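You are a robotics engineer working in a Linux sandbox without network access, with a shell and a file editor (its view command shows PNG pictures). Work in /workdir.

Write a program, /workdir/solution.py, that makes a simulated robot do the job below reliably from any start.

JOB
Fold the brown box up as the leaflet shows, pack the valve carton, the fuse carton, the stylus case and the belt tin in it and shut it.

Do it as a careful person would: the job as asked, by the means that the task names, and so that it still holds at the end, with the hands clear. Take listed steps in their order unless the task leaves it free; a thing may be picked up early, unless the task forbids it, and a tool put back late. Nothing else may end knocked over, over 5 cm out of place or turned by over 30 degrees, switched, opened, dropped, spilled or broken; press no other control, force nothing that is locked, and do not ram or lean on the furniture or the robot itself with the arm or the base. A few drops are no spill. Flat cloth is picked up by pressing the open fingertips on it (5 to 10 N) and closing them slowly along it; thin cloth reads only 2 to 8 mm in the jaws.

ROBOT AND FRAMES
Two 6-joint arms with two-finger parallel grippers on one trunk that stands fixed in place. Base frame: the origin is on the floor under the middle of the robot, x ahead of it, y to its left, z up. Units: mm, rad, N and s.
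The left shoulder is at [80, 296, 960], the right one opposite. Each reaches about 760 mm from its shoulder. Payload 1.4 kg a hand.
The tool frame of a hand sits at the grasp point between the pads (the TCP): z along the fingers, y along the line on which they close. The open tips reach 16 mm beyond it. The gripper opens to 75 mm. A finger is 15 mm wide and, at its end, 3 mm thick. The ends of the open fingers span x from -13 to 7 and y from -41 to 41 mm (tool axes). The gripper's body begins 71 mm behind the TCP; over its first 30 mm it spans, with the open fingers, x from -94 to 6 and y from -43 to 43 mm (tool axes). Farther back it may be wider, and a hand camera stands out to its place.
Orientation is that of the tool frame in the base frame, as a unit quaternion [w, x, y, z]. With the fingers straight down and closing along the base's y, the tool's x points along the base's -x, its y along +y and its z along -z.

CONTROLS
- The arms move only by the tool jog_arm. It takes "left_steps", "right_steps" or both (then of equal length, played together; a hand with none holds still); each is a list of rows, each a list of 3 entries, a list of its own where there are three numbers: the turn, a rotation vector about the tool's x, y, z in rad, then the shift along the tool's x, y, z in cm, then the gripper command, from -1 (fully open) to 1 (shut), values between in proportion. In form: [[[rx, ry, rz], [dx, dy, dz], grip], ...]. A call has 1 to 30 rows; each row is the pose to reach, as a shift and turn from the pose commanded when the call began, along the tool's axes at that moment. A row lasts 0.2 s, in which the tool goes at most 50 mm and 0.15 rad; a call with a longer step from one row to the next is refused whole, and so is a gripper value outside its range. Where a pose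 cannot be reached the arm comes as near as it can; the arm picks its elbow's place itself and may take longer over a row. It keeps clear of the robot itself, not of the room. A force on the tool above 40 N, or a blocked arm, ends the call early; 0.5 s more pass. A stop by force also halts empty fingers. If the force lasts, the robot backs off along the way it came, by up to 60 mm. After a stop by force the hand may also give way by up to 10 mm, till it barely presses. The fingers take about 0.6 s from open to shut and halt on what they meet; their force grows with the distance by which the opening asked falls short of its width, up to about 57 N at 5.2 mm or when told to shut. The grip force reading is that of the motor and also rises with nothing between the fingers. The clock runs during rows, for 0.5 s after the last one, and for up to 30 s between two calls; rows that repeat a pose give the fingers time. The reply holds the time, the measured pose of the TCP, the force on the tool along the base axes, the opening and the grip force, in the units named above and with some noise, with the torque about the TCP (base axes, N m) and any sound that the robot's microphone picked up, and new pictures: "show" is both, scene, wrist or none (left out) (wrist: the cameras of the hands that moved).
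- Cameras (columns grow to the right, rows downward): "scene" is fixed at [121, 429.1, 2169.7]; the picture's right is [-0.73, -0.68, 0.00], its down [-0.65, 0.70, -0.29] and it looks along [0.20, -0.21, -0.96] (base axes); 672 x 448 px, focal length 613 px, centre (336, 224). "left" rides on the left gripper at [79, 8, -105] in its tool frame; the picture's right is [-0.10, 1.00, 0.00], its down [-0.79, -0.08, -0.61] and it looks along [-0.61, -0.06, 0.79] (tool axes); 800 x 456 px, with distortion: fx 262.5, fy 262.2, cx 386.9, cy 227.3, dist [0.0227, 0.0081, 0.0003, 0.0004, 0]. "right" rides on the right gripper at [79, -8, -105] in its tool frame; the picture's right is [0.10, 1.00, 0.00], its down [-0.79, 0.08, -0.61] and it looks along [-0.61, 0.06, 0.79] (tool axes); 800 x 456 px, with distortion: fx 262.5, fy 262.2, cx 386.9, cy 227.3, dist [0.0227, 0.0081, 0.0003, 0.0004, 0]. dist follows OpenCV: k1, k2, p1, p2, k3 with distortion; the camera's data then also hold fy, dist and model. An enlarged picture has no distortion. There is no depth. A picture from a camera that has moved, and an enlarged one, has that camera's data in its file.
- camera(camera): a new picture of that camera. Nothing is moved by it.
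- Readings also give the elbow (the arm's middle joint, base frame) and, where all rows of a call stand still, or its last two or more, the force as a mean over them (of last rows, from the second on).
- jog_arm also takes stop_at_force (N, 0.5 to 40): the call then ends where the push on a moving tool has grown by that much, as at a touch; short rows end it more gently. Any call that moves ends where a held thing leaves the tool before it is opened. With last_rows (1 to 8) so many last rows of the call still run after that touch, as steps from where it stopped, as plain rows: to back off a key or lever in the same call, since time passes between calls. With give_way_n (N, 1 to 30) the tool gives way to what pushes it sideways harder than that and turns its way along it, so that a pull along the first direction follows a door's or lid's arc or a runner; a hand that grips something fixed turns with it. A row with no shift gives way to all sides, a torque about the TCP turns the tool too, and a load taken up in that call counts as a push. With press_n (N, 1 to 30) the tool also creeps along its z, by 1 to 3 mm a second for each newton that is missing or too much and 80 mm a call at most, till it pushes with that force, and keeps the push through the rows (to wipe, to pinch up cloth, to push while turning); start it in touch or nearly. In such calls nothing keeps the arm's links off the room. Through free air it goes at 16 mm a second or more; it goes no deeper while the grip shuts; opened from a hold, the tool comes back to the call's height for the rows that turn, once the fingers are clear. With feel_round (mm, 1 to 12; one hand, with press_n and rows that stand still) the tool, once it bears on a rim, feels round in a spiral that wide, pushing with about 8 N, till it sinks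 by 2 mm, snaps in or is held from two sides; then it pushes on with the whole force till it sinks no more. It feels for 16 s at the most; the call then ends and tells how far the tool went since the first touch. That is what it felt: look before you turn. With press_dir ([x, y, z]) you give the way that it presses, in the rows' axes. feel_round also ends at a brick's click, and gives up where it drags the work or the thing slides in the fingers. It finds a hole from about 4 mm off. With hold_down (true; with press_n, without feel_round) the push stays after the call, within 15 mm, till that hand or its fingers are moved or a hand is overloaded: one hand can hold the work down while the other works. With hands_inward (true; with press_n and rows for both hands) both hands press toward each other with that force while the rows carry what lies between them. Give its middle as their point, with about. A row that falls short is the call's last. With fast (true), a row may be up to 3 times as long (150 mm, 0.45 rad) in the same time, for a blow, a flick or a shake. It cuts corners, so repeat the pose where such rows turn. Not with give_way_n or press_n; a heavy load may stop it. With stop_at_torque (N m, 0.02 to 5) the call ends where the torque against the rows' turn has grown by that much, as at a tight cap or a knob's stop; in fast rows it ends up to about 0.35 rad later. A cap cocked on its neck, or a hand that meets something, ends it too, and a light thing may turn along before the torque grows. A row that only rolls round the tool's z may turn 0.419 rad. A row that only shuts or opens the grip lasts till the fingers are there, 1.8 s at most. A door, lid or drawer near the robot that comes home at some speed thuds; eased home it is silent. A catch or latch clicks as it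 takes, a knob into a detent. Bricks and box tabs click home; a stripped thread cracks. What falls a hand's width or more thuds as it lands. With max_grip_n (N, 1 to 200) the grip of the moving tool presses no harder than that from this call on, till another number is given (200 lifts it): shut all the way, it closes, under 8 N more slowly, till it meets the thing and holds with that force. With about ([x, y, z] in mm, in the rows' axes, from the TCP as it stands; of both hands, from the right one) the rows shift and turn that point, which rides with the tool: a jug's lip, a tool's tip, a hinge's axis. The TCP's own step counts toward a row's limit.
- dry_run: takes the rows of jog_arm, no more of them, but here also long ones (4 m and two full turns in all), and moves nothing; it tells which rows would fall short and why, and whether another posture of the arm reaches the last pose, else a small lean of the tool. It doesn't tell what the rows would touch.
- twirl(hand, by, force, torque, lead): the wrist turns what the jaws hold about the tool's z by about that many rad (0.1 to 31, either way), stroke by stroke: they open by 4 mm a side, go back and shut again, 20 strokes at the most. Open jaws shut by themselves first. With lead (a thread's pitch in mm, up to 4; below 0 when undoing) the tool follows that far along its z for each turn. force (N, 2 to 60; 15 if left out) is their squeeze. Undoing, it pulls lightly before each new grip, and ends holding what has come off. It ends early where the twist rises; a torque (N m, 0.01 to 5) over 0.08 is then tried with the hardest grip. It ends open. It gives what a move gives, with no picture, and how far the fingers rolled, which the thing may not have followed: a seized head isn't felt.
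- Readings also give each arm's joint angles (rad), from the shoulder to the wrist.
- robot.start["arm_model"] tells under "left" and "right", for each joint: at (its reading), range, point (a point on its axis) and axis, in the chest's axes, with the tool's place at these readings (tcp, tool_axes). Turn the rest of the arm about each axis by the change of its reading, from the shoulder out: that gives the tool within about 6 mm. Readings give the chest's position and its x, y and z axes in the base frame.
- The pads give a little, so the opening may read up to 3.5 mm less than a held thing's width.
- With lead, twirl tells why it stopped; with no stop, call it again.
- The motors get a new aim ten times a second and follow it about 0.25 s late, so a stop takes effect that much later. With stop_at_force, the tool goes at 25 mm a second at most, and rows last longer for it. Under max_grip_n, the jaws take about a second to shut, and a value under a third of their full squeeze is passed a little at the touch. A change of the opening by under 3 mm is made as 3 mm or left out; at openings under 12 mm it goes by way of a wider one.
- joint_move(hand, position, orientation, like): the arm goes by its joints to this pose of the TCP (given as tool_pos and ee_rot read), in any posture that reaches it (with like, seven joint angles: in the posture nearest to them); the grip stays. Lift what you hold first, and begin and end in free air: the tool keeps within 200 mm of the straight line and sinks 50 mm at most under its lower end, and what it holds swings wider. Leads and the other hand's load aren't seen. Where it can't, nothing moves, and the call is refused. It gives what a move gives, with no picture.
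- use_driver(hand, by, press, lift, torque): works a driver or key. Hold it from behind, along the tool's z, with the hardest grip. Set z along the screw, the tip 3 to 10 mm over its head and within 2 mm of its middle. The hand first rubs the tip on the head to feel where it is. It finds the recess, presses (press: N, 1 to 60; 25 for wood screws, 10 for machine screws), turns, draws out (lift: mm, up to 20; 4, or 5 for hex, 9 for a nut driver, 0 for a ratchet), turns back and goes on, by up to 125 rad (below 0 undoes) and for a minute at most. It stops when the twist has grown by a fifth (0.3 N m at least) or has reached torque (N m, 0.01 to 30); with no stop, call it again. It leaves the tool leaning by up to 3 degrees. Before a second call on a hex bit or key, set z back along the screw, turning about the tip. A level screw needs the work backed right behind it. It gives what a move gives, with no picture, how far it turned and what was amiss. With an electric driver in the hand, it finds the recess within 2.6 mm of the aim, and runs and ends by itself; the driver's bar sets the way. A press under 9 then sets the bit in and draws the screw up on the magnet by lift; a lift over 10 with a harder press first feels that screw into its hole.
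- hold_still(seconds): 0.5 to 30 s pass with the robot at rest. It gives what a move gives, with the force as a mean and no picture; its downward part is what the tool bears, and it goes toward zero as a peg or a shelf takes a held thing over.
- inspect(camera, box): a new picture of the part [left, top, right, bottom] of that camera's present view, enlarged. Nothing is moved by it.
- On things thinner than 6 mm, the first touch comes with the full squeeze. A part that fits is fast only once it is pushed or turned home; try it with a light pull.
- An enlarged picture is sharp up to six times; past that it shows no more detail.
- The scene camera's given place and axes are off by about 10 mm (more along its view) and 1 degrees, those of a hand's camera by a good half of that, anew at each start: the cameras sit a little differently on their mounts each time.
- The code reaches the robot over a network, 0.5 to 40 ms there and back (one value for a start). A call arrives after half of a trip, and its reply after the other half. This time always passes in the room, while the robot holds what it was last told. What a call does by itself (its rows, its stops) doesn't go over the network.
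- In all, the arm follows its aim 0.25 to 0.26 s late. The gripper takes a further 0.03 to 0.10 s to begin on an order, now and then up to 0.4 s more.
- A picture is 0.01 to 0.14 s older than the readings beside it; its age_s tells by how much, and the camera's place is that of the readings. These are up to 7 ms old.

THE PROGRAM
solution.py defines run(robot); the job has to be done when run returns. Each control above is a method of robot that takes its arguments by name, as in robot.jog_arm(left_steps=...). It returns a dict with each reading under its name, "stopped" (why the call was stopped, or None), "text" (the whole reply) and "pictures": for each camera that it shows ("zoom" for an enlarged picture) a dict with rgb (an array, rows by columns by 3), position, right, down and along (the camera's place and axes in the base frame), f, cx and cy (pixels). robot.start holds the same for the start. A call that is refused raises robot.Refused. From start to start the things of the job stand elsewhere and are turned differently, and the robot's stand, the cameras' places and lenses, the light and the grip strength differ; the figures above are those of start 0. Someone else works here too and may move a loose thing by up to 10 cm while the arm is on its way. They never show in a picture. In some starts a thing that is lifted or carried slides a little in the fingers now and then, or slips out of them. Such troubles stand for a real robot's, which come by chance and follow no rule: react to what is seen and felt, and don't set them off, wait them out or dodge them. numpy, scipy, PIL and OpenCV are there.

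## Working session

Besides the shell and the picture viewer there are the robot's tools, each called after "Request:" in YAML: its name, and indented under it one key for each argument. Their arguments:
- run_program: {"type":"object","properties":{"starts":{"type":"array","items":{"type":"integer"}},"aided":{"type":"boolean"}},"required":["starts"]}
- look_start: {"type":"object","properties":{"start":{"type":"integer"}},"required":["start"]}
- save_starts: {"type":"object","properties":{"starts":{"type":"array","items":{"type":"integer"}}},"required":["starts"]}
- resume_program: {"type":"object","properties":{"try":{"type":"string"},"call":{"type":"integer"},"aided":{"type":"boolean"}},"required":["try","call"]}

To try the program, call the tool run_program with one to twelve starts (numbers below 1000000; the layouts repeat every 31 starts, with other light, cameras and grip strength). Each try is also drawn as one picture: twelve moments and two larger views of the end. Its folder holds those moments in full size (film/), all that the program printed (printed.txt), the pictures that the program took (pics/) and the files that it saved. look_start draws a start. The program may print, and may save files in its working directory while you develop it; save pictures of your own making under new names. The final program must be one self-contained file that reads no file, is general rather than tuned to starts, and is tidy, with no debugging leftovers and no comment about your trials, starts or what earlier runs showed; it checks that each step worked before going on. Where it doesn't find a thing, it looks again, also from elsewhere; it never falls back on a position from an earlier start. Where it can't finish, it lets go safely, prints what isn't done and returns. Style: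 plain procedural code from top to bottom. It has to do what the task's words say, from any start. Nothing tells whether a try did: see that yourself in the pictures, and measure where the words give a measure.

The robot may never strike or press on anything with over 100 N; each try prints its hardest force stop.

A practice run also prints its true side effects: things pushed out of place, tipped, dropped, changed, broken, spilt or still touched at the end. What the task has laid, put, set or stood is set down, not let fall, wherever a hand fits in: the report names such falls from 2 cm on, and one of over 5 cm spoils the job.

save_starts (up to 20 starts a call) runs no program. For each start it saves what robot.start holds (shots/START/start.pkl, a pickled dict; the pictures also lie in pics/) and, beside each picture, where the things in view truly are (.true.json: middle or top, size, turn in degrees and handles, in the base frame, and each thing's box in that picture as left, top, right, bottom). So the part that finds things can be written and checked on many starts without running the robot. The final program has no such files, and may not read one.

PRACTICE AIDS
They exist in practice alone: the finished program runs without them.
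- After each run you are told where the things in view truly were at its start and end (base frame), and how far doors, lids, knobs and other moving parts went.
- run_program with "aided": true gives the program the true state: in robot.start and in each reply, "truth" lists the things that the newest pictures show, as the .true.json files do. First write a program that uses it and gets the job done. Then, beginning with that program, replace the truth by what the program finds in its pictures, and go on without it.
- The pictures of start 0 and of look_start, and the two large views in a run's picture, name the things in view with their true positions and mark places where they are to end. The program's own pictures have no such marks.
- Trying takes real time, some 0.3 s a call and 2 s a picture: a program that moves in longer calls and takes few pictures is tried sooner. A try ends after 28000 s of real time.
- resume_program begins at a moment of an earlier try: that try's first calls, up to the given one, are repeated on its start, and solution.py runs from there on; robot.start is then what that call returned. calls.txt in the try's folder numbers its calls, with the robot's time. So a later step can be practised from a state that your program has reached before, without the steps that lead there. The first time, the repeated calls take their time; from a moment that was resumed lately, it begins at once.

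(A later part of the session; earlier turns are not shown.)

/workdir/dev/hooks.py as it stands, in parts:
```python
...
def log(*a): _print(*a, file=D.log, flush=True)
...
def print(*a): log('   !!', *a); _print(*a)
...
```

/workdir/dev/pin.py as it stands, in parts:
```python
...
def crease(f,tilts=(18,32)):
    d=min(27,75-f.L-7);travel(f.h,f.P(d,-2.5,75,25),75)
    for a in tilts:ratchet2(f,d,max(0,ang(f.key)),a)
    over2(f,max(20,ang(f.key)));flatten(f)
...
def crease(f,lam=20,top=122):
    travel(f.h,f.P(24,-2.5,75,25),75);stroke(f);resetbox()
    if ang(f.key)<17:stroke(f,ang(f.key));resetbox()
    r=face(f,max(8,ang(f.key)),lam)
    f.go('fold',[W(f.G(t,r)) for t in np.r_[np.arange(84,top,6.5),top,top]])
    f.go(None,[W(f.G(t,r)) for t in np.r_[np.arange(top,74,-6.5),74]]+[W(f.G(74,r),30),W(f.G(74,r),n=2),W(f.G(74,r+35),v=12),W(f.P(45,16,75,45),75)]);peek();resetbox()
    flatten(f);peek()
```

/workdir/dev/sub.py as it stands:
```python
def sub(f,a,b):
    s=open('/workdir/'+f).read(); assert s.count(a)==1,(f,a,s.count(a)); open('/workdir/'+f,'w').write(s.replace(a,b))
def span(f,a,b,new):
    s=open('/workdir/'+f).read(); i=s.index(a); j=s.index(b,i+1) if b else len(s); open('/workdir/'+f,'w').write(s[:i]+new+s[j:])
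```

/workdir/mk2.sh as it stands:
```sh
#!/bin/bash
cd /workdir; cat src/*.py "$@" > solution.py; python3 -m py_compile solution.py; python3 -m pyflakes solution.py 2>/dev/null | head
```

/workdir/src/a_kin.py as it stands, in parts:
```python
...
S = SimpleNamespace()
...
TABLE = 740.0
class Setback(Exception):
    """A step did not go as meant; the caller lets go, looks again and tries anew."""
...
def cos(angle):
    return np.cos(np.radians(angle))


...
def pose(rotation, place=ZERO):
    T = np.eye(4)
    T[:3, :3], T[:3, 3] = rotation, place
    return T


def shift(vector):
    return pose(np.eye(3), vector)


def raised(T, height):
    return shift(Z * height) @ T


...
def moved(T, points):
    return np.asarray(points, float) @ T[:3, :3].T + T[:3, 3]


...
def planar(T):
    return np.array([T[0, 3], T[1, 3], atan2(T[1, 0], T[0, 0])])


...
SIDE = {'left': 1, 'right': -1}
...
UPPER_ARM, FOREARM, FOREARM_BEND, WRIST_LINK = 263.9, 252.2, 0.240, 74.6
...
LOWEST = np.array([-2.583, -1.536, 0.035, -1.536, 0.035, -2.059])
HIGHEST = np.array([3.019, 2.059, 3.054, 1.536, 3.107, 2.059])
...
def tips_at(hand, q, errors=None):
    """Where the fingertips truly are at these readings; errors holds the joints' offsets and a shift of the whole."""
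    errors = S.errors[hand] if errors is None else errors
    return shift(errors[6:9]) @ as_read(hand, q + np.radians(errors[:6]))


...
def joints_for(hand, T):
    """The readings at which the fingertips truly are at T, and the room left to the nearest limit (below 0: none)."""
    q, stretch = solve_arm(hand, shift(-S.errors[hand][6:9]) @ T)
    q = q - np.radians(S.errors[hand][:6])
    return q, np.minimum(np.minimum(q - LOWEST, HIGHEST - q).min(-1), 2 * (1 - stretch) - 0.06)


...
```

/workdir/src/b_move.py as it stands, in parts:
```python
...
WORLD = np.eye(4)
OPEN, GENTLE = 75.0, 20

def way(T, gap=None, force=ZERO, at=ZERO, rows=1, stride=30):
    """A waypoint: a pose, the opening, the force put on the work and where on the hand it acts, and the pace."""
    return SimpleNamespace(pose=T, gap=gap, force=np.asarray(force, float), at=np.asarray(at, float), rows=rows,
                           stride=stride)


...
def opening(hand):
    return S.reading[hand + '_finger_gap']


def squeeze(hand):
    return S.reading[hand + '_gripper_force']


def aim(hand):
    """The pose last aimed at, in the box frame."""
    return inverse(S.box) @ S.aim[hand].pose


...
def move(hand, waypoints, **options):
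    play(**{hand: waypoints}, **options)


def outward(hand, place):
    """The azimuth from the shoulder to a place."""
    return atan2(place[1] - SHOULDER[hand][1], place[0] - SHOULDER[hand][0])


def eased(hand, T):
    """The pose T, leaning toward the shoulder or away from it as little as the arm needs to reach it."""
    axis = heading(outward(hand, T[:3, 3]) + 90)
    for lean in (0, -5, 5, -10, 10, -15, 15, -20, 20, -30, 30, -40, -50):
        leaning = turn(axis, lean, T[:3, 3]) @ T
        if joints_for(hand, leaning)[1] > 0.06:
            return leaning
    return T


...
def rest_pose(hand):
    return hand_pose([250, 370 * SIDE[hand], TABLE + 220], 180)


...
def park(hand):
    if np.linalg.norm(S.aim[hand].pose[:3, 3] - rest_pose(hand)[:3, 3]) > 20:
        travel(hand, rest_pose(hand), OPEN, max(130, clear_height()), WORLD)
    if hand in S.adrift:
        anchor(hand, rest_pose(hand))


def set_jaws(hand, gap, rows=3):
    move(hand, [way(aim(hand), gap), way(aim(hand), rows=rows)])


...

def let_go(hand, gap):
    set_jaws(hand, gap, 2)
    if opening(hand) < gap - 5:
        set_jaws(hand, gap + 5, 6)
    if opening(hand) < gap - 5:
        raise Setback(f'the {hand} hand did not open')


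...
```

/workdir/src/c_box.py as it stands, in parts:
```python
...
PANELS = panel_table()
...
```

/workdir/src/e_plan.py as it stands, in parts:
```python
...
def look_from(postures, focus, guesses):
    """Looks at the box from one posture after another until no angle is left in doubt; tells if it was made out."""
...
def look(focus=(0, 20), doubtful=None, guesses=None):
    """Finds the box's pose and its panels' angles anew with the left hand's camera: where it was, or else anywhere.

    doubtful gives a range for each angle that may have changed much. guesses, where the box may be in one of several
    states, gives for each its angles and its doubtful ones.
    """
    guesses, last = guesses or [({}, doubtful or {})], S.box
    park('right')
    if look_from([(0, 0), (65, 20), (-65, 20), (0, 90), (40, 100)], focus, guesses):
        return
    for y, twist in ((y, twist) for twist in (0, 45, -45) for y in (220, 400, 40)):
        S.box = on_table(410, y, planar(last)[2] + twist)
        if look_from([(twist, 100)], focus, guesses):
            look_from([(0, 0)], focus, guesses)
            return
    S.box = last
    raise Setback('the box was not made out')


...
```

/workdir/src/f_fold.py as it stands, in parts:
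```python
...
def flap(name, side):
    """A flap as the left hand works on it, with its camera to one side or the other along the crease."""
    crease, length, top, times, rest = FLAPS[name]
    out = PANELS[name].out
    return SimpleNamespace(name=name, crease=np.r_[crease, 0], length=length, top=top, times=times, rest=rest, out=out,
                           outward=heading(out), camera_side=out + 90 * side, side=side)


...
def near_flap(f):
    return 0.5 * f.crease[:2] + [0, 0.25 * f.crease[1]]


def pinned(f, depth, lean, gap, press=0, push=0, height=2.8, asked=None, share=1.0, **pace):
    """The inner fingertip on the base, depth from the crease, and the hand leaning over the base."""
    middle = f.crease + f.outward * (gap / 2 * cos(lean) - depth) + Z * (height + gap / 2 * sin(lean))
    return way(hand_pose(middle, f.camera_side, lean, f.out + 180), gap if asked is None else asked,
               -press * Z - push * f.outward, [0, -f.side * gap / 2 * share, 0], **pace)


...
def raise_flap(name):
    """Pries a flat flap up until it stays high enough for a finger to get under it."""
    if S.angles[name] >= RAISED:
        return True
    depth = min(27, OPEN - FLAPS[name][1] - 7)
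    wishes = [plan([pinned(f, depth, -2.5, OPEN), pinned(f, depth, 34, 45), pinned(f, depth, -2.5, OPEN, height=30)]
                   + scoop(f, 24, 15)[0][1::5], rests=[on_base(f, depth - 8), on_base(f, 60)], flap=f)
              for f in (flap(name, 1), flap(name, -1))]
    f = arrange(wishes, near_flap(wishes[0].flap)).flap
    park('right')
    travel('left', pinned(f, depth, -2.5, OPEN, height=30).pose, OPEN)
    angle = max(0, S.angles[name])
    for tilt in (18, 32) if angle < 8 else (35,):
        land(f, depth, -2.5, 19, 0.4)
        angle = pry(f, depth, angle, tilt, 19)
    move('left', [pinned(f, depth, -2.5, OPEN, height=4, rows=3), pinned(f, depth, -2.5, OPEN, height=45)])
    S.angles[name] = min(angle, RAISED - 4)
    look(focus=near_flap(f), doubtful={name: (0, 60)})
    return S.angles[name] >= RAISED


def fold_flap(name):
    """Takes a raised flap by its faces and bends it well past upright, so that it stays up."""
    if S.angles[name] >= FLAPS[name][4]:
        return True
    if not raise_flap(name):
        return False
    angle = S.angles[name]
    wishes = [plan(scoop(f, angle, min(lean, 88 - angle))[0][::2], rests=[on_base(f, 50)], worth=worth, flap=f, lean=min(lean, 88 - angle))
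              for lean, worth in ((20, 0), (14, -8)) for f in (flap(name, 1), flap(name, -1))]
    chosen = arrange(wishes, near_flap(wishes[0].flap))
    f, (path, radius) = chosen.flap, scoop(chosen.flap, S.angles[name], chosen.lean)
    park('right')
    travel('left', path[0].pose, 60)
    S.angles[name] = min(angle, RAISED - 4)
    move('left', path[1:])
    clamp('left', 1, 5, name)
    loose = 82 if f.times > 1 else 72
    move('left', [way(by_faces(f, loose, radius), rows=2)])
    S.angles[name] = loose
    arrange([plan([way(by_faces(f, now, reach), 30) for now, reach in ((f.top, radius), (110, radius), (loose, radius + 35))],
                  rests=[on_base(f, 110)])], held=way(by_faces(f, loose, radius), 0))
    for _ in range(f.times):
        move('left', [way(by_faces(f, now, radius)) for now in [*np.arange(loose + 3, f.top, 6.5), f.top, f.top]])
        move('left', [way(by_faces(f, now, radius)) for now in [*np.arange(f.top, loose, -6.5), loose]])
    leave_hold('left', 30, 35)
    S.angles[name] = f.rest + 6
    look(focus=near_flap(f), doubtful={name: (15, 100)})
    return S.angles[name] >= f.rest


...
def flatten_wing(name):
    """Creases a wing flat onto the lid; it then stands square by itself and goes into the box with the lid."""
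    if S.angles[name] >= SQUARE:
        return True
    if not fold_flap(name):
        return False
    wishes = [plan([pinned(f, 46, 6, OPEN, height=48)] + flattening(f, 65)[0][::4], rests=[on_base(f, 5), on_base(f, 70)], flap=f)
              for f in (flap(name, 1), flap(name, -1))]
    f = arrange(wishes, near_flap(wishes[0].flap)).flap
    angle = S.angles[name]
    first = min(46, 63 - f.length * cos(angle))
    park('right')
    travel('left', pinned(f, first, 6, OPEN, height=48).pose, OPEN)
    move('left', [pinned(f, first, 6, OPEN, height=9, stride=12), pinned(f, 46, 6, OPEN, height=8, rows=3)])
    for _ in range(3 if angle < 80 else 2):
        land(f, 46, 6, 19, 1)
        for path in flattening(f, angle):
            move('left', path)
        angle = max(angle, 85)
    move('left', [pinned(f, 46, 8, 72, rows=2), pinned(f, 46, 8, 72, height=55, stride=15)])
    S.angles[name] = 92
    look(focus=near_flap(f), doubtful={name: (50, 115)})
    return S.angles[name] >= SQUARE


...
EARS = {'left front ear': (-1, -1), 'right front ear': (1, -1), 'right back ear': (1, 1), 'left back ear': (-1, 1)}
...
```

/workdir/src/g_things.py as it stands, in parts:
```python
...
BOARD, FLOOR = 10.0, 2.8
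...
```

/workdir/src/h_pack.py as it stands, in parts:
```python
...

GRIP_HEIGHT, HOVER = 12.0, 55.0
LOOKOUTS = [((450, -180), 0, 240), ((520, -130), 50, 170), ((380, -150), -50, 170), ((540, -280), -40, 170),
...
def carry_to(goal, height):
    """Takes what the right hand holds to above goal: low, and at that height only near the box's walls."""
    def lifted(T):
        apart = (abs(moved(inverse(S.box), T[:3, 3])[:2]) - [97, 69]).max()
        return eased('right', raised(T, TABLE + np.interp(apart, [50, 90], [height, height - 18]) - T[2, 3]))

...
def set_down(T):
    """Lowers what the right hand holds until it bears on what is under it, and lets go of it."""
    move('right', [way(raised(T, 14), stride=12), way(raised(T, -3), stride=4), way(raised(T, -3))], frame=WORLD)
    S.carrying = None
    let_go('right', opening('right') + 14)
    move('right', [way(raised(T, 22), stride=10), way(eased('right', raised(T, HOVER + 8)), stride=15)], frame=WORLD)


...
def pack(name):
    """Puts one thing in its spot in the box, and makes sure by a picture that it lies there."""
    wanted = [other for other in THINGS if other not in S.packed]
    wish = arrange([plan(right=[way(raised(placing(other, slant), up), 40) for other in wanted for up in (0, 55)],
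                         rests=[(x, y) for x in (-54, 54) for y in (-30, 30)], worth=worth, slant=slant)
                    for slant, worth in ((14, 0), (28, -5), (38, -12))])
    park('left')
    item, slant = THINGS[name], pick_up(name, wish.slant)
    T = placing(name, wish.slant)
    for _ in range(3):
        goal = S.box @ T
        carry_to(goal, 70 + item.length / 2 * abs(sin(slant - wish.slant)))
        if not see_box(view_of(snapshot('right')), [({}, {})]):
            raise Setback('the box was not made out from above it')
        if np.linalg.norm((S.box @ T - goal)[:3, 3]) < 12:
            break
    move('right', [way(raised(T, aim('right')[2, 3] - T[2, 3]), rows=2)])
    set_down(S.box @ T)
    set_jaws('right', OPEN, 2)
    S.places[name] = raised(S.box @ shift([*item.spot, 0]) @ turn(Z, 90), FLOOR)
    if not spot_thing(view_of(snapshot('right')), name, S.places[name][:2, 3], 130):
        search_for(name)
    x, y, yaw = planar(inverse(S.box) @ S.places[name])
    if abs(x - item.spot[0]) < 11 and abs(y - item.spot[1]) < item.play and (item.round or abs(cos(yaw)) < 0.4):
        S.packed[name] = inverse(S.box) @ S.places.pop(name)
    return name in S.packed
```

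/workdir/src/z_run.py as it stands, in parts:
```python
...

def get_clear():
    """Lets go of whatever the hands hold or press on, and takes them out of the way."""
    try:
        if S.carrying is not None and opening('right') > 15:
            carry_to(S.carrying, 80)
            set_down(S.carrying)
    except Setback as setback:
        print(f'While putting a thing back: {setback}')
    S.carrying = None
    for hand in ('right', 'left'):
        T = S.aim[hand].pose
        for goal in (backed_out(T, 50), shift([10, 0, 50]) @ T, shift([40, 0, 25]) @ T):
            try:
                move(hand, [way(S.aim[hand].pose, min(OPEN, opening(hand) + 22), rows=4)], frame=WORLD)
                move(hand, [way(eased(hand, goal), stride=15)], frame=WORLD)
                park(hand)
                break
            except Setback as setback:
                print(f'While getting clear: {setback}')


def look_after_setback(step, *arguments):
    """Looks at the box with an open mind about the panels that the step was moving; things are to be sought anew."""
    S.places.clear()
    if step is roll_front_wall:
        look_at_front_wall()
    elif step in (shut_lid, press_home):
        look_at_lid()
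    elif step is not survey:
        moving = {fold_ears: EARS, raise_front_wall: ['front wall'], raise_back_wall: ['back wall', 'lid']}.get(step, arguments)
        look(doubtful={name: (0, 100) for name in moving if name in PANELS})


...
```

```bash
cd /workdir; awk '/^#494/,0' runs/104_start1000/log.txt | grep -v "SPOT [fsb]\|snapshot\|get_clear L\|park L\|fit match" | cut -c1-200 | head -48; sed -n '/^def joints_for/,/^def steps/p' src/a_kin.py | head -60
```

```text
   SPOT valve carton [0.87, 0.33, 0.21] [269 23 0] 
   GRIP slant -12 z [-21 -17 -96] margin 2
#495 travel<pick_up R d[-2 -1 -2] F[2 1 0] g74.8/0
   SPOT valve carton [0.87] [242 30 0] 
   GRIP slant -12 z [-21 0 -98] margin 2
#497 travel<pick_up R d[-1 -1 -1] F[-4 -4 1] g74.8/0
   SPOT valve carton [0.9] [261 28 0] 
   GRIP slant -12 z [-21 -17 -96] margin 12
#499 travel<pick_up R d[-2 -1 -2] F[-0 -1 0] g74.8/0
   SPOT valve carton [0.9] [263 30 0] 
#501 pick_up<pack R d[-0 2 34] F[2 -0 14] g45.5/0
#502 set_jaws<clamp R d[-0 11 31] F[3 1 12] g5.0/23
   !! While trying to pack the valve carton: the right hand did not get hold of the valve carton
#503 get_clear R d[-2 -0 4] F[-1 -2 2] g27.0/0
#504 get_clear R d[-1 -2 -2] F[-6 -6 -1] g27.0/0
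#505 travel<park R d[0 -0 -0] F[3 1 1] g74.6/0
#509 travel<look_from L d[2 -3 -2] F[1 0 1] g75.0/0
   LOOK [329 100 1] 
   PLAN [329 100 1] margin 24 worth 0 
#512 travel<search_for R d[1 1 -1] F[-1 -2 -1] g74.6/0
   SPOT valve carton [0.87, 0.46, 0.2] [269 5 0] 
   GRIP slant 14 z [-24 -33 -91] margin -4
#514 travel<pick_up R d[-1 -2 -2] F[-1 -1 2] g74.6/0
#515 travel<pick_up R d[-2 -2 -1] F[-1 -0 -0] g74.6/0
   SPOT valve carton [0.84] [276 17 0] 
#517 pick_up<pack R d[-2 -1 37] F[0 0 16] g45.2/0
#518 set_jaws<clamp R d[1 -2 29] F[-0 -0 10] g0.0/14
   !! While trying to pack the valve carton: the right hand did not get hold of the valve carton
#519 get_clear R d[-2 -15 8] F[0 0 5] g22.2/0
   !! While getting clear: the right arm does not reach [284.  28. 798.]
#520 get_clear R d[-2 -4 5] F[-3 -6 2] g43.9/0
   !! While getting clear: the right arm does not reach [285.  16. 814.]
#521 get_clear R d[-2 -8 9] F[1 -1 5] g66.0/0
   !! While getting clear: the right arm does not reach [295.  16. 776.]
   !! While trying to pack the valve carton: the right arm does not reach [275.  16. 822.]
#525 get_clear R d[-2 -9 11] F[-0 1 5] g74.6/0
   !! While getting clear: the right arm does not reach [284.  28. 798.]
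#526 get_clear R d[-3 -9 11] F[-1 -2 2] g74.7/0
   !! While getting clear: the right arm does not reach [285.  16. 814.]
#527 get_clear R d[-3 -9 11] F[0 -2 5] g74.6/0
   !! While getting clear: the right arm does not reach [295.  16. 776.]
   !! While trying to pack the valve carton: the right arm does not reach [275.  16. 822.]
#531 get_clear R d[-3 -9 11] F[1 -2 5] g74.7/0
   !! While getting clear: the right arm does not reach [284.  28. 798.]
#532 get_clear R d[-2 -9 11] F[1 -1 2] g74.7/0
   !! While getting clear: the right arm does not reach [285.  16. 814.]
#533 get_clear R d[-3 -9 10] F[-1 -3 4] g74.7/0
   !! While getting clear: the right arm does not reach [295.  16. 776.]
def joints_for(hand, T):
    """The readings at which the fingertips truly are at T, and the room left to the nearest limit (below 0: none)."""
    q, stretch = solve_arm(hand, shift(-S.errors[hand][6:9]) @ T)
    q = q - np.radians(S.errors[hand][:6])
    return q, np.minimum(np.minimum(q - LOWEST, HIGHEST - q).min(-1), 2 * (1 - stretch) - 0.06)


def finger_corners(gap, sign):
    """The hull of one finger in the hand's frame."""
    sections = [(0, -6, 2.3), (-26, -29, 7), (-46, -46, 17), (-70, -88, 32)]
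    corners = [(x, sign * (gap / 2 + y), z) for z, back, thick in sections for x in (6, back) for y in (0, thick)]
    return np.array(corners, float)


def block(xs, ys, zs):
    return np.array([(x, y, z) for x in xs for y in ys for z in zs], float)


PALM = block((-95, 8), (-60, 60), (-84, -130))
WRIST = block((-80, -8), (-36, 36), (-130, -260))
CAMERA = block((0, 100), (-28, 28), (-105, -150))


def hand_parts(gap):
    return [finger_corners(gap, 1), finger_corners(gap, -1), PALM, WRIST, CAMERA]
```

```bash
cd /workdir; cat dev/x_views.py; ls -d runs/105*; grep -h "VIEW" runs/105*/log.txt | head -5; cat dev/t_flaps.py; grep -n "LOWEST\|HIGHEST" src/a_kin.py | head
```

```text
_look2 = look
D.last = 9
D.tried = {}
def look(focus=(0, 20), doubtful=None, guesses=None):
    if sys._getframe(1).f_code.co_name == 'raise_flap':
        name, = doubtful; D.tried[name] = D.tried.get(name, 0) + 1
        if D.tried[name] <= (2 if 'right' in name else 1):
            f = flap(name, 1)
            for share in (0.6, 1.0):
                for roll in (0, 50, -50, 95, -95):
                    target = (f.crease - f.outward * 92 * (1 - share))[:2] * [1, 0.75 + 0.25 * share if 'wing' in name else 1]
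                    T = viewpoint('left', moved(S.box, [*target, 0]), roll, height=140)
                    if T is None: log(f'   VIEW {SHORT[name]} {share} {roll} none'); continue
                    travel('left', T, OPEN, frame=WORLD)
                    view = view_of(snapshot('left'))
                    fit = match_box(view, S.angles, {name: (0, 80)}, 16, 4, 4)
                    log(f'   VIEW {SHORT[name]} {share} {roll} eye {nums(moved(inverse(S.box), view.pose[:3, 3]))} true {D.seen.get(name, 0):.0f} got {fit.angles[name]:.0f} doubt {fit.doubt[name]:.1f} match {fit.match:.2f} support {fit.support} pd {fit.place_doubt:.1f}')
    _look2(focus, doubtful, guesses)
runs/105_start12011
runs/105_start6
runs/105_start62
runs/105_start8007
   VIEW LS 0.6 0 eye [-165 -4 262] true 13 got 14 doubt 0.8 match 0.91 support 208 pd 0.3
   VIEW LS 0.6 50 eye [-125 -83 262] true 13 got 15 doubt 1.6 match 0.81 support 160 pd 0.2
   VIEW LS 0.6 -50 eye [-130 79 262] true 13 got 17 doubt 1.5 match 0.93 support 157 pd 0.4
   VIEW LS 0.6 95 eye [-46 -105 261] true 13 got 11 doubt 2.1 match 0.88 support 167 pd 0.6
   VIEW LS 0.6 -95 eye [-54 107 263] true 13 got 9 doubt 2.5 match 0.88 support 133 pd 0.3
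import sys,pickle,glob,re,numpy as np
rows={}
for d in sorted(sum((glob.glob(f'/workdir/runs/{r}*') for r in sys.argv[1:]),[])):
    try: states,views,spots,pics=pickle.load(open(d+'/states.pkl','rb'))
    except Exception: continue
    fits=[l for l in open(d+'/log.txt') if 'fit match' in l]
    for l,(call,cam,box,angles,doubtful,hands,truth) in zip(fits,views):
        for n,s in (('left side','LS'),('right side','RS'),('left lid wing','LW'),('right lid wing','RW'),('lid flap','FL')):
            if list(doubtful)==[n] and doubtful[n][0]==0 and 'brown box '+n in truth:
                m=re.search(s+r"': \((-?\d+), ([\d.]+)\)",l);eye=(np.linalg.inv(box)@cam)[:3,3]
                rows.setdefault(s,[]).append((truth['brown box '+n]['now'],float(m[1]),float(m[2]),*eye))
for s,r in rows.items():
    r=np.array(r);sure=r[:,2]<3
    print(s,len(r),'unsure',(~sure).sum(),'eye',np.median(r[:,3:],0).round(),' '.join(f'{t:.0f}/{m:.0f}' for t,m in sorted(r[sure][:,:2].tolist())))
135:LOWEST = np.array([-2.583, -1.536, 0.035, -1.536, 0.035, -2.059])
136:HIGHEST = np.array([3.019, 2.059, 3.054, 1.536, 3.107, 2.059])
197:    return q, np.minimum(np.minimum(q - LOWEST, HIGHEST - q).min(-1), 2 * (1 - stretch) - 0.06)
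```

```bash
cd /workdir; python3 - <<'E'
import glob,re,numpy as np,collections
R=collections.defaultdict(list)
for f in glob.glob('runs/105*/log.txt'):
    for l in open(f):
        m=re.match(r'\s+VIEW (\w+) ([\d.]+) (-?\d+) (.*)',l)
        if m:
            n=re.search(r'eye \[(.*)\] true (-?\d+) got (-?\d+) doubt ([\d.]+) match ([\d.]+) support (\d+)',m[4])
            R[m[1],m[2],int(m[3])].append('none' if not n else (np.array(n[1].split(),float),int(n[3])-int(n[2]),float(n[4]),int(n[6])))
for k,v in R.items():
    if k[1]=='1.0':
        g=[x for x in v if x!='none']
        print(*k,'eye',np.mean([x[0][:2] for x in g],0).round() if g else '', 'none',len(v)-len(g),' '.join(f'{x[1]}({x[2]})' for x in g),'sup',min([x[3] for x in g] or [0]))
E
```

```text
LS 1.0 0 eye [-187.   20.] none 0 0(0.8) 0(0.8) 0(1.0) 0(0.9) sup 139
LS 1.0 50 eye [-169.  -56.] none 0 4(1.5) 3(0.7) 7(2.4) 0(0.7) sup 132
LS 1.0 -50 eye [-139.   82.] none 0 0(1.3) 1(2.3) 1(1.9) 2(1.2) sup 113
LS 1.0 95 eye [-108.  -91.] none 0 -2(2.6) 1(1.0) 1(2.3) -1(2.7) sup 91
LS 1.0 -95 eye [-69.  88.] none 0 5(3.1) -5(2.7) -2(2.3) 2(2.1) sup 98
RS 1.0 0 eye [  1. -14.] none 0 -2(1.9) 1(1.8) -1(1.5) -1(2.1) -1(0.9) -1(1.2) -2(1.9) 0(2.0) sup 96
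RS 1.0 50 eye [ 46. -83.] none 0 3(2.1) -2(1.5) 3(2.5) 1(2.1) 0(2.1) 5(2.8) 3(2.4) -13(3.7) sup 47
RS 1.0 -50 eye [24. 64.] none 0 -1(2.0) 3(1.8) -3(2.3) -9(3.4) -1(1.1) -1(1.7) -1(2.7) 0(2.0) sup 100
RS 1.0 95 eye [119. -94.] none 0 0(1.2) 2(0.9) 1(1.5) 0(1.1) 14(3.0) 1(1.8) -1(2.5) 0(1.8) sup 81
RS 1.0 -95 eye [90. 97.] none 0 2(2.3) 1(1.2) 1(2.0) 1(1.4) 0(2.4) 5(3.1) 1(1.3) 4(1.1) sup 109
LW 1.0 0 eye [-180.  153.] none 0 2(0.8) 2(0.9) 2(0.9) -2(9.2) sup 77
LW 1.0 50 eye [-119.   99.] none 0 4(1.4) 3(1.4) 3(1.6) 4(2.4) sup 60
LW 1.0 -50 eye [-180.  236.] none 0 1(0.9) 2(0.9) 1(0.9) -2(7.4) sup 45
LW 1.0 95 eye [-44. 108.] none 0 -9(3.5) -1(2.8) -8(3.8) -2(10.0) sup 18
LW 1.0 -95 eye [-125.  285.] none 0 2(1.1) 0(1.4) 2(1.2) -2(8.0) sup 41
RW 1.0 0 eye [ -3. 169.] none 0 -1(2.2) -4(3.8) -8(4.4) -17(3.4) -2(2.7) -5(4.5) -9(6.6) -31(2.4) sup 67
RW 1.0 50 eye [ 50. 104.] none 0 4(3.1) -4(3.3) -8(3.7) -17(4.1) 2(3.4) 1(3.0) -9(3.2) 2(1.7) sup 48
RW 1.0 -50 eye [ 12. 250.] none 0 0(2.7) -4(4.7) -8(5.3) 3(1.8) 2(3.7) -5(6.2) -9(4.7) 2(1.7) sup 88
RW 1.0 95 eye [125. 100.] none 0 3(2.2) 3(1.4) 3(1.4) 2(1.0) 2(1.9) 3(1.3) -6(3.0) 2(1.0) sup 36
RW 1.0 -95 eye [ 76. 290.] none 0 4(3.1) 3(1.8) 3(1.5) 2(1.1) 4(2.6) 4(1.6) 3(1.3) 2(1.0) sup 109
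FL 1.0 0 eye [-99. 209.] none 0 -1(2.1) 0(1.4) -1(2.8) -9(3.3) sup 54
FL 1.0 50 eye [-38. 154.] none 0 -8(3.1) -12(3.5) -8(3.7) -9(6.1) sup 34
FL 1.0 -50 eye [-97. 290.] none 0 1(1.3) 2(1.0) 0(1.4) 9(1.6) sup 98
FL 1.0 95 eye [ 36. 161.] none 0 -8(3.6) -12(3.4) -8(3.1) -9(7.1) sup 22
FL 1.0 -95 eye [-42. 339.] none 0 1(1.0) 1(0.9) 1(1.1) 9(1.4) sup 82
```

```bash
cd /workdir; grep -c "did not get hold" runs/09[1-9]*/log.txt runs/10[1-5]*/log.txt 2>/dev/null | grep -v ":0" | tr '\n' ' '; echo; grep -h "did not get hold" runs/09[1-9]*/log.txt runs/10[1-5]*/log.txt | sort | uniq -c; for f in runs/091*/log.txt runs/101*/log.txt runs/105*/log.txt; do awk -v f=$(basename $(dirname $f)) '/^==/{n=$2+0} /fold_flap<[a-z_]* L/ && !seen {prev=$0} /set_jaws<clamp/ && (n==7) {if (last !~ /clamp/) printf "\n%s %s | ", f, last; printf "%s | ", $0} {last=$0}' $f; done | sed 's/#[0-9]* [a-z_]*<[a-z_]* L //g; s/F\[[^]]*\] //g; s/-0\([] ]\)/0\1/g' | cut -c1-210
```

```text
runs/091_start34/log.txt:1 runs/091_start47/log.txt:4 runs/091_start51/log.txt:1 runs/091_start54/log.txt:2 runs/091_start58/log.txt:1 runs/101_start62/log.txt:5 runs/101_start76/log.txt:1 runs/101_start81/log.txt:2 runs/101_start83/log.txt:1 runs/101_start92/log.txt:1 runs/104_start1000/log.txt:3 runs/104_start10009/log.txt:2 runs/104_start12011/log.txt:1 runs/104_start3002/log.txt:1 runs/104_start4003/log.txt:1 runs/104_start5004/log.txt:2 runs/104_start7006/log.txt:1 runs/105_start6/log.txt:1 runs/105_start62/log.txt:1 runs/105_start8007/log.txt:1 
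      1    !! While trying to fold the ears in: the left hand did not get hold of the left back ear
      7    !! While trying to fold the left side up: the left hand did not get hold of the left side
     19    !! While trying to fold the left wing: the left hand did not get hold of the left lid wing
      3    !! While trying to fold the right wing: the left hand did not get hold of the right lid wing
      3    !! While trying to pack the valve carton: the right hand did not get hold of the valve carton

091_start33 d[2 0 2] g2.4/20 brown[361 190 743 -10 1] LW73 | d[2 0 2] g2.4/20 | 
091_start34 d[3 0 2] g2.3/32 brown[424 155 743 -11 1] LW67 | d[3 0 2] g2.3/31 | 
091_start43 d[-3 -3 -1] g32.0/0 | d[-3 -3 -1] g2.0/52 brown[337 213 742 -10 0] | 
091_start43 d[3 1 3] g2.3/22 brown[381 211 743 -11 1] LW68 | d[3 1 3] g2.3/22 | 
091_start45 d[3 1 3] g2.2/43 brown[396 223 743 -11 1] LW67 | d[3 1 3] g2.2/43 | 
091_start47 d[1 0 1] g6.6/6 brown[408 144 744 -19 2] LW52 | d[1 0 1] g6.6/6 | 
091_start47 d[1 0 1] g6.0/7 brown[422 139 743 -22 1] LW52 | d[1 0 1] g6.0/7 | 
091_start47 d[1 1 1] g6.0/7 brown[435 135 744 -26 1] LW53 | d[1 0 1] g6.0/6 | 
091_start47 d[1 0 1] g6.7/6 brown[448 127 744 -29 1] LW49 | d[1 0 1] g6.7/6 | 
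091_start47 d[3 2 3] g2.0/47 brown[456 126 742 -31 0] LW68 | d[3 2 3] g2.0/48 | 
091_start48 d[1 -1 2] g7.0/5 brown[407 156 744 -13 2] LW49 | d[2 -1 3] g2.0/42 brown[401 158 742 -13 0] LW68 | 
091_start49 d[4 2 5] g2.0/35 brown[402 155 743 -11 1] LW66 | d[4 2 5] g2.0/35 | 
091_start51 d[3 0 1] g2.4/41 brown[408 174 743 -11 1] LW68 | d[3 0 2] g2.4/41 | 
091_start54 d[1 1 2] g6.7/6 brown[405 185 744 -8 1] LW51 | d[1 0 2] g6.7/6 | 
091_start54 d[4 0 4] g2.5/18 brown[415 184 742 -10 0] LW66 | d[4 0 4] g2.5/18 | 
091_start54 d[-2 1 0] g32.2/0 | d[-2 1 -1] g2.2/54 brown[413 187 742 -10 0] | 
091_start55 d[-1 2 0] g31.4/0 | d[-1 2 0] g2.2/53 | 
091_start55 d[2 0 3] g2.2/36 brown[439 110 743 -13 1] LW67 | d[2 0 3] g2.2/36 | 
091_start55 d[-3 3 -1] g32.2/0 | d[-3 3 -1] g2.2/53 brown[394 109 741 -11 0] | 
091_start56 d[2 3 2] g2.3/34 brown[407 155 742 -13 0] LW68 | d[2 2 2] g2.3/33 | 
091_start58 d[-3 1 -1] g31.9/0 | d[-3 1 -2] g2.3/57 brown[442 124 742 -23 0] | 
091_start58 d[3 1 3] g2.7/15 brown[446 133 743 -10 1] LW66 | d[3 0 3] g2.7/16 | 
091_start58 d[-2 0 -1] g31.5/0 | d[-1 1 -1] g1.9/57 brown[395 128 742 -10 0] | 
101_start62 d[1 1 1] g7.6/6 brown[436 150 744 -13 1] LW47 | d[1 0 1] g7.6/6 | d[1 1 0] g14.7/0 brown[440 149 742 -14 0] LW28 | d[-2 0 0] g0.0/44 | 
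101_start62 d[-1 1 0] g31.5/0 | d[-1 1 -1] g2.1/57 | 
101_start62 d[2 -1 1] g6.5/8 brown[449 163 743 -12 1] LW48 | d[1 -1 1] g6.5/8 | d[1 0 1] g13.4/0 brown[454 162 742 -13 0] LW28 | d[0 0 1] g0.0/44 | 
101_start62 d[1 0 1] g6.5/6 brown[461 162 744 -14 1] LW50 | d[1 0 1] g6.5/6 | d[1 0 1] g13.7/0 brown[467 161 741 -16 0] LW28 | d[0 1 1] g0.0/44 | 
101_start62 d[4 0 4] g2.9/13 brown[473 162 742 -17 0] LW64 | d[4 0 4] g2.9/14 | d[2 1 3] g9.9/0 brown[480 157 742 -19 0] LW33 | d[-1 -1 2] g0.0/44 | 
101_start62 d[-3 1 -2] g32.3/0 | d[-3 1 -2] g2.1/57 brown[476 157 742 -19 0] | 
101_start62 d[4 0 4] g2.5/14 brown[481 167 743 -11 1] LW66 | d[4 0 4] g2.5/13 | d[3 0 4] g9.0/0 brown[490 162 742 -13 0] LW36 | d[2 0 3] g0.0/43 | 
101_start62 d[3 1 4] g2.1/38 brown[497 166 743 -13 1] LW67 | d[3 1 4] g2.1/38 | 
101_start69 d[3 2 3] g2.4/21 brown[387 178 742 -16 0] LW67 | d[3 2 3] g2.4/20 | 
101_start71 d[5 1 4] g2.1/51 brown[423 166 742 -10 0] LW67 | d[5 1 4] g2.1/51 | 
101_start76 d[-2 0 -1] g32.1/0 | d[-2 1 -2] g2.0/58 | 
101_start76 d[3 0 3] g4.4/6 brown[397 197 744 -11 1] LW61 | d[2 0 2] g4.4/6 | d[2 0 2] g11.4/0 brown[406 193 742 -13 0] LW32 | d[1 1 1] g0.0/39 | 
101_start76 d[4 0 4] g2.4/23 brown[417 195 742 -13 0] LW67 | d[4 -1 3] g2.4/23 | 
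101_start81 d[-2 -1 -2] g32.1/0 | d[-1 -1 -2] g2.2/50 | 
101_start81 d[1 1 1] g4.4/5 brown[377 199 744 -11 1] LW61 | d[1 1 1] g4.4/5 | d[-1 1 1] g11.4/0 brown[384 197 741 -13 0] LW34 | d[-1 1 1] g0.0/39 brown[387 195 742 -14 0] LW30 | 
101_start81 d[3 0 3] g2.2/44 brown[393 197 742 -14 0] LW68 | d[3 0 3] g2.2/44 | 
101_start83 d[2 -1 0] g6.1/7 brown[448 151 743 -11 1] LW54 | d[2 -1 0] g6.1/7 | d[0 -2 0] g13.1/0 brown[454 147 742 -13 0] LW28 | d[-1 -3 -1] g0.0/42 | 
101_start83 d[3 0 3] g2.0/58 brown[476 145 742 -16 0] LW68 | d[3 0 3] g2.0/57 | 
101_start83 d[-1 2 -2] g31.9/0 | d[-2 2 -3] g2.0/57 brown[399 142 742 -11 0] | 
101_start88 d[2 0 3] g2.0/41 brown[378 195 742 -12 0] LW68 | d[2 0 3] g2.0/41 | 
101_start91 d[2 1 2] g2.6/18 brown[395 176 743 -11 1] LW67 | d[3 0 2] g2.6/19 | 
101_start92 d[3 -1 3] g2.2/51 brown[391 148 744 -11 1] LW68 | d[3 -1 3] g2.2/51 | 
101_start99 d[-2 0 -1] g31.6/0 | d[-3 1 -2] g2.0/60 brown[365 207 742 -2 0] | 
101_start99 d[4 1 3] g2.3/23 brown[376 207 742 -10 0] LW68 | d[4 1 3] g2.3/24 | 
105_start12011 d[-1 -1 -1] g31.5/0 | d[-2 0 -2] g2.0/57 brown[340 208 743 -9 1] | 
105_start12011 d[2 2 3] g2.2/36 brown[378 212 743 -9 1] LW67 | d[2 2 3] g2.2/36 | 
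105_start6 d[-2 0 -1] g32.0/0 | d[-2 0 -2] g2.0/60 | 
105_start6 d[3 1 3] g2.6/13 brown[374 210 742 -12 0] LW66 | d[4 1 3] g2.6/12 | d[2 0 3] g9.2/0 brown[383 205 742 -15 0] LW34 | d[0 -1 2] g0.0/43 brown[385 204 742 -16 0] LW31 | 
105_start6 d[3 -1 3] g2.6/13 brown[391 207 743 -16 1] LW68 | d[3 -1 3] g2.6/14 | d[2 0 2] g9.6/1 brown[396 203 745 -17 2] LW44 | d[4 0 3] g2.3/20 brown[392 206 742 -16 0] LW68 | 
105_start62 d[2 -1 2] g2.1/46 brown[429 152 742 -11 1] LW68 | d[2 -1 2] g2.1/46 | 
105_start8007 d[3 1 3] g2.8/9 brown[412 144 742 -11 0] LW65 | d[3 0 3] g2.8/9 | d[1 1 1] g9.9/0 brown[418 143 742 -14 0] LW34 | d[-1 0 1] g0.0/40 | 
105_start8007 d[5 0 5] g2.2/37 brown[433 144 742 -14 1] LW67 | d[5 0 5] g2.2/37 | 
```

```bash
cd /workdir; cp -r src bak/src_1730; cat > /tmp/e.py <<'E'
exec(open('/workdir/dev/sub.py').read())
sub('b_move.py', "OPEN, GENTLE = 75.0, 20", "OPEN, GENTLE, FIRM = 75.0, 20, 45")
span('b_move.py', "def set_jaws(", "def let_go(", '''def set_jaws(hand, gap, rows=3, **options):
    move(hand, [way(aim(hand), gap), way(aim(hand), rows=rows)], **options)


def clamp(hand, least, most, what):
    """Shuts the jaws, by force if they halt softly, and makes sure that they hold something between least and most thick."""
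    set_jaws(hand, 0)
    if squeeze(hand) < 14:
        set_jaws(hand, 0, 6, grip=FIRM)
    if not least <= opening(hand) <= most:
        raise Setback(f'the {hand} hand did not get hold of the {what}')


''')
sub('b_move.py', '''as little as the arm needs to reach it."""''', '''as little as the arm needs; or the nearest in reach."""''')
sub('b_move.py', '''            return leaning
    return T
''', '''            return leaning
    return tips_at(hand, np.clip(joints_for(hand, T)[0], LOWEST + 0.04, HIGHEST - 0.04))
''')
sub('b_move.py', "[250, 370 * SIDE[hand], TABLE + 220]", "[250, 420 * SIDE[hand], TABLE + 220]")
sub('e_plan.py', "def look(focus=(0, 20), doubtful=None, guesses=None):", "def look(focus=(0, 20), doubtful=None, guesses=None, postures=()):")
sub('e_plan.py', '''    states, gives for each its angles and its doubtful ones.
''', '''    states, gives for each its angles and its doubtful ones. The postures named are tried before the usual ones.
''')
sub('e_plan.py', '''    if look_from([(0, 0), (65, 20), (-65, 20), (0, 90), (40, 100)], focus, guesses):
''', '''    if look_from(postures, focus, guesses) or look_from([(0, 0), (65, 20), (-65, 20), (0, 90), (40, 100)], focus, guesses):
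''')
sub('f_fold.py', '''def pinned(f, depth''', '''def look_at_flap(name, low, high):
    """Looks at a flap from beyond its crease, because from within two of its angles give the same outline."""
    f = flap(name, 1)
    facing = planar(S.box)[2] + f.out - outward('left', moved(S.box, f.crease)) - 180
    rolls = sorted((0, 50, -50, 98, -98), key=lambda roll: 0.002 * abs(roll) - cos(roll - facing))
    look(0.95 * f.crease[:2], {name: (low, high)}, postures=[(roll, -15) for roll in rolls[:2]])


def pinned(f, depth''')
sub('f_fold.py', "look(focus=near_flap(f), doubtful={name: (0, 60)})", "look_at_flap(name, 0, 80)")
sub('f_fold.py', "look(focus=near_flap(f), doubtful={name: (15, 100)})", "look_at_flap(name, 15, 100)")
sub('f_fold.py', "look(focus=near_flap(f), doubtful={name: (50, 115)})", "look_at_flap(name, 50, 115)")
sub('z_run.py', '''    elif step is not survey:
        moving = {fold_ears: EARS, raise_front_wall: ['front wall'], raise_back_wall: ['back wall', 'lid']}.get(step, arguments)
        look(doubtful={name: (0, 100) for name in moving if name in PANELS})
''', '''    elif step in (fold_flap, flatten_wing):
        look_at_flap(*arguments, 0, 110)
    elif step is not survey:
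        moving = {fold_ears: EARS, raise_front_wall: ['front wall'], raise_back_wall: ['back wall', 'lid']}.get(step, [])
        look(doubtful={name: (0, 100) for name in moving})
''')
sub('h_pack.py', "np.interp(apart, [50, 90], [height, height - 18])", "np.interp(apart, [60, 110], [height, LOW])")
sub('h_pack.py', "GRIP_HEIGHT, HOVER = 12.0, 55.0", "GRIP_HEIGHT, HOVER, LOW, OVER_WALLS = 12.0, 55.0, 58.0, 82.0")
sub('h_pack.py', '''    for _ in range(3):
        goal = S.box @ T
        carry_to(goal, 70 + ''', '''    for more in (0, 10, 20):
        goal = S.box @ T
        carry_to(goal, OVER_WALLS + more + ''')
span('z_run.py', "def get_clear(", "def look_after_setback", '''def put_back():
    """Sets what the right hand holds down where it came from, or else right below where it is."""
    below = raised(S.aim['right'].pose, S.carrying[2, 3] - BOARD - S.aim['right'].pose[2, 3])
    try:
        carry_to(S.carrying, OVER_WALLS + 10)
        set_down(S.carrying)
    except Setback:
        set_down(below)


def get_clear():
    """Lets go of whatever the hands hold or press on, and takes them out of the way."""
    try:
        if S.carrying is not None and opening('right') > 15:
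            put_back()
    except Setback as setback:
        print(f'While putting a thing back: {setback}')
    S.carrying = None
    for hand in ('right', 'left'):
        T, gap = S.aim[hand].pose, min(OPEN, opening(hand) + 22)
        for step in (-T[:3, 2], [0.2, 0, 1], [0.8, 0, 0.5]):
            try:
                path = [way(eased(hand, shift(np.multiply(step, length)) @ T)) for length in (12, 25, 38, 50)]
                move(hand, [way(T, gap, rows=4)] + path, frame=WORLD)
                park(hand)
                break
            except Setback as setback:
                print(f'While getting clear: {setback}')


''')
E
python3 /tmp/e.py; cat dev/sub.py; grep -n "BOARD\b" src/*.py | head -5; sed -n '/^def look_at_lid/,/^def shut/p' src/i_shut.py | head -20; sed -n '/^def solve_arm/,/^def /p' src/a_kin.py
```

```text
def sub(f,a,b):
    s=open('/workdir/'+f).read(); assert s.count(a)==1,(f,a,s.count(a)); open('/workdir/'+f,'w').write(s.replace(a,b))
def span(f,a,b,new):
    s=open('/workdir/'+f).read(); i=s.index(a); j=s.index(b,i+1) if b else len(s); open('/workdir/'+f,'w').write(s[:i]+new+s[j:])
src/g_things.py:3:BOARD, FLOOR = 10.0, 2.8
src/g_things.py:79:    cells, colours, shows = from_above(view, place, BOARD, 60, 3)
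src/g_things.py:83:    return BOARD if np.mean(r > 1.25 * b) > 0.3 else 0.0
src/g_things.py:113:    cells, colours, shows = from_above(view, middle, BOARD + item.height, reach, 2)
def look_at_lid():
    shut = {'back wall': 88, 'lid': 94, 'lid flap': 88, 'left lid wing': 90, 'right lid wing': 90, 'left back ear': 89,
            'right back ear': 89}
    ajar = [({'back wall': wall, 'lid': lid, 'lid flap': 62}, {'lid': (lid - 20, lid + 15), 'lid flap': (30, 90)})
            for wall, lid in ((33, 20), (48, 35), (52, 52))]
    look(guesses=[(shut, {})] + ajar)


def lid_is_shut():
    return S.angles['back wall'] > 75 and S.angles['back wall'] + S.angles['lid'] > 165


def shut_lid():
def solve_arm(hand, T):
    """The joint angles that give a pose or an array of poses, and how far the elbow is stretched (1: straight)."""
    side, R = SIDE[hand], T[..., :3, :3]
    wx, wy, wz = np.moveaxis(T[..., :3, 3] - R @ WRIST_TO_TIPS - SHOULDER[hand], -1, 0)
    swing = np.arctan2(wy, wx)
    c, s = np.cos(swing)[..., None], np.sin(swing)[..., None]
    out, across, up = c * R[..., 0, :] + s * R[..., 1, :], c * R[..., 1, :] - s * R[..., 0, :], R[..., 2, :]
    pitch = np.arctan2(out[..., 2], up[..., 2]) % (2 * np.pi)
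    tilt = -np.arcsin(np.clip(across[..., 2], -1, 1))
    ahead = np.cos(pitch) * out[..., 0] - np.sin(pitch) * up[..., 0]
    along = np.sin(pitch) * out[..., 0] + np.cos(pitch) * up[..., 0]
    roll = np.arctan2(np.cos(tilt) * across[..., 0] + np.sin(tilt) * along, ahead)
    far, high = np.hypot(wx, wy) - 20 - WRIST_LINK * np.sin(pitch), wz - WRIST_LINK * np.cos(pitch)
    stretch = (far ** 2 + high ** 2 - UPPER_ARM ** 2 - FOREARM ** 2) / (2 * UPPER_ARM * FOREARM)
    bend = np.arccos(np.clip(stretch, -1, 1))
    lift = np.arctan2(far, high) - np.arctan2(FOREARM * np.sin(bend), UPPER_ARM + FOREARM * np.cos(bend))
    elbow = bend + FOREARM_BEND
    q = np.stack([-side * swing, lift, elbow, pitch - lift - elbow, np.pi / 2 - side * tilt, -side * roll], -1)
    return q, stretch


def joints_for(hand, T):Traceback (most recent call last):
  File "/tmp/e.py", line 2, in <module>
    sub('b_move.py', "OPEN, GENTLE = 75.0, 20", "OPEN, GENTLE, FIRM = 75.0, 20, 45")
    ~~~^^^^^^^^^^^^^^^^^^^^^^^^^^^^^^^^^^^^^^^^^^^^^^^^^^^^^^^^^^^^^^^^^^^^^^^^^^^^^
  File "<string>", line 2, in sub
FileNotFoundError: [Errno 2] No such file or directory: '/workdir/b_move.py'
```

```bash
cd /workdir; sed -i "s/(\('[a-z]_[a-z]*\.py'\)/('src\/' + \1/" /tmp/e.py; python3 - <<'E'
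s=open('/tmp/e.py').read()
s=s.replace('''    return tips_at(hand, np.clip(joints_for(hand, T)[0], LOWEST + 0.04, HIGHEST - 0.04))
''','''    bent = np.maximum(LOWEST + 0.04, [-9, -9, FOREARM_BEND + 0.3, -9, -9, -9])
    return tips_at(hand, np.clip(joints_for(hand, T)[0], bent, HIGHEST - 0.04))
''')
open('/tmp/e.py','w').write(s)
E
python3 /tmp/e.py; echo "D.last = 9" > /tmp/x.py; ./mk2.sh dev/hooks.py /tmp/x.py; python3 -c "import solution"
```

```text
(no output)
```

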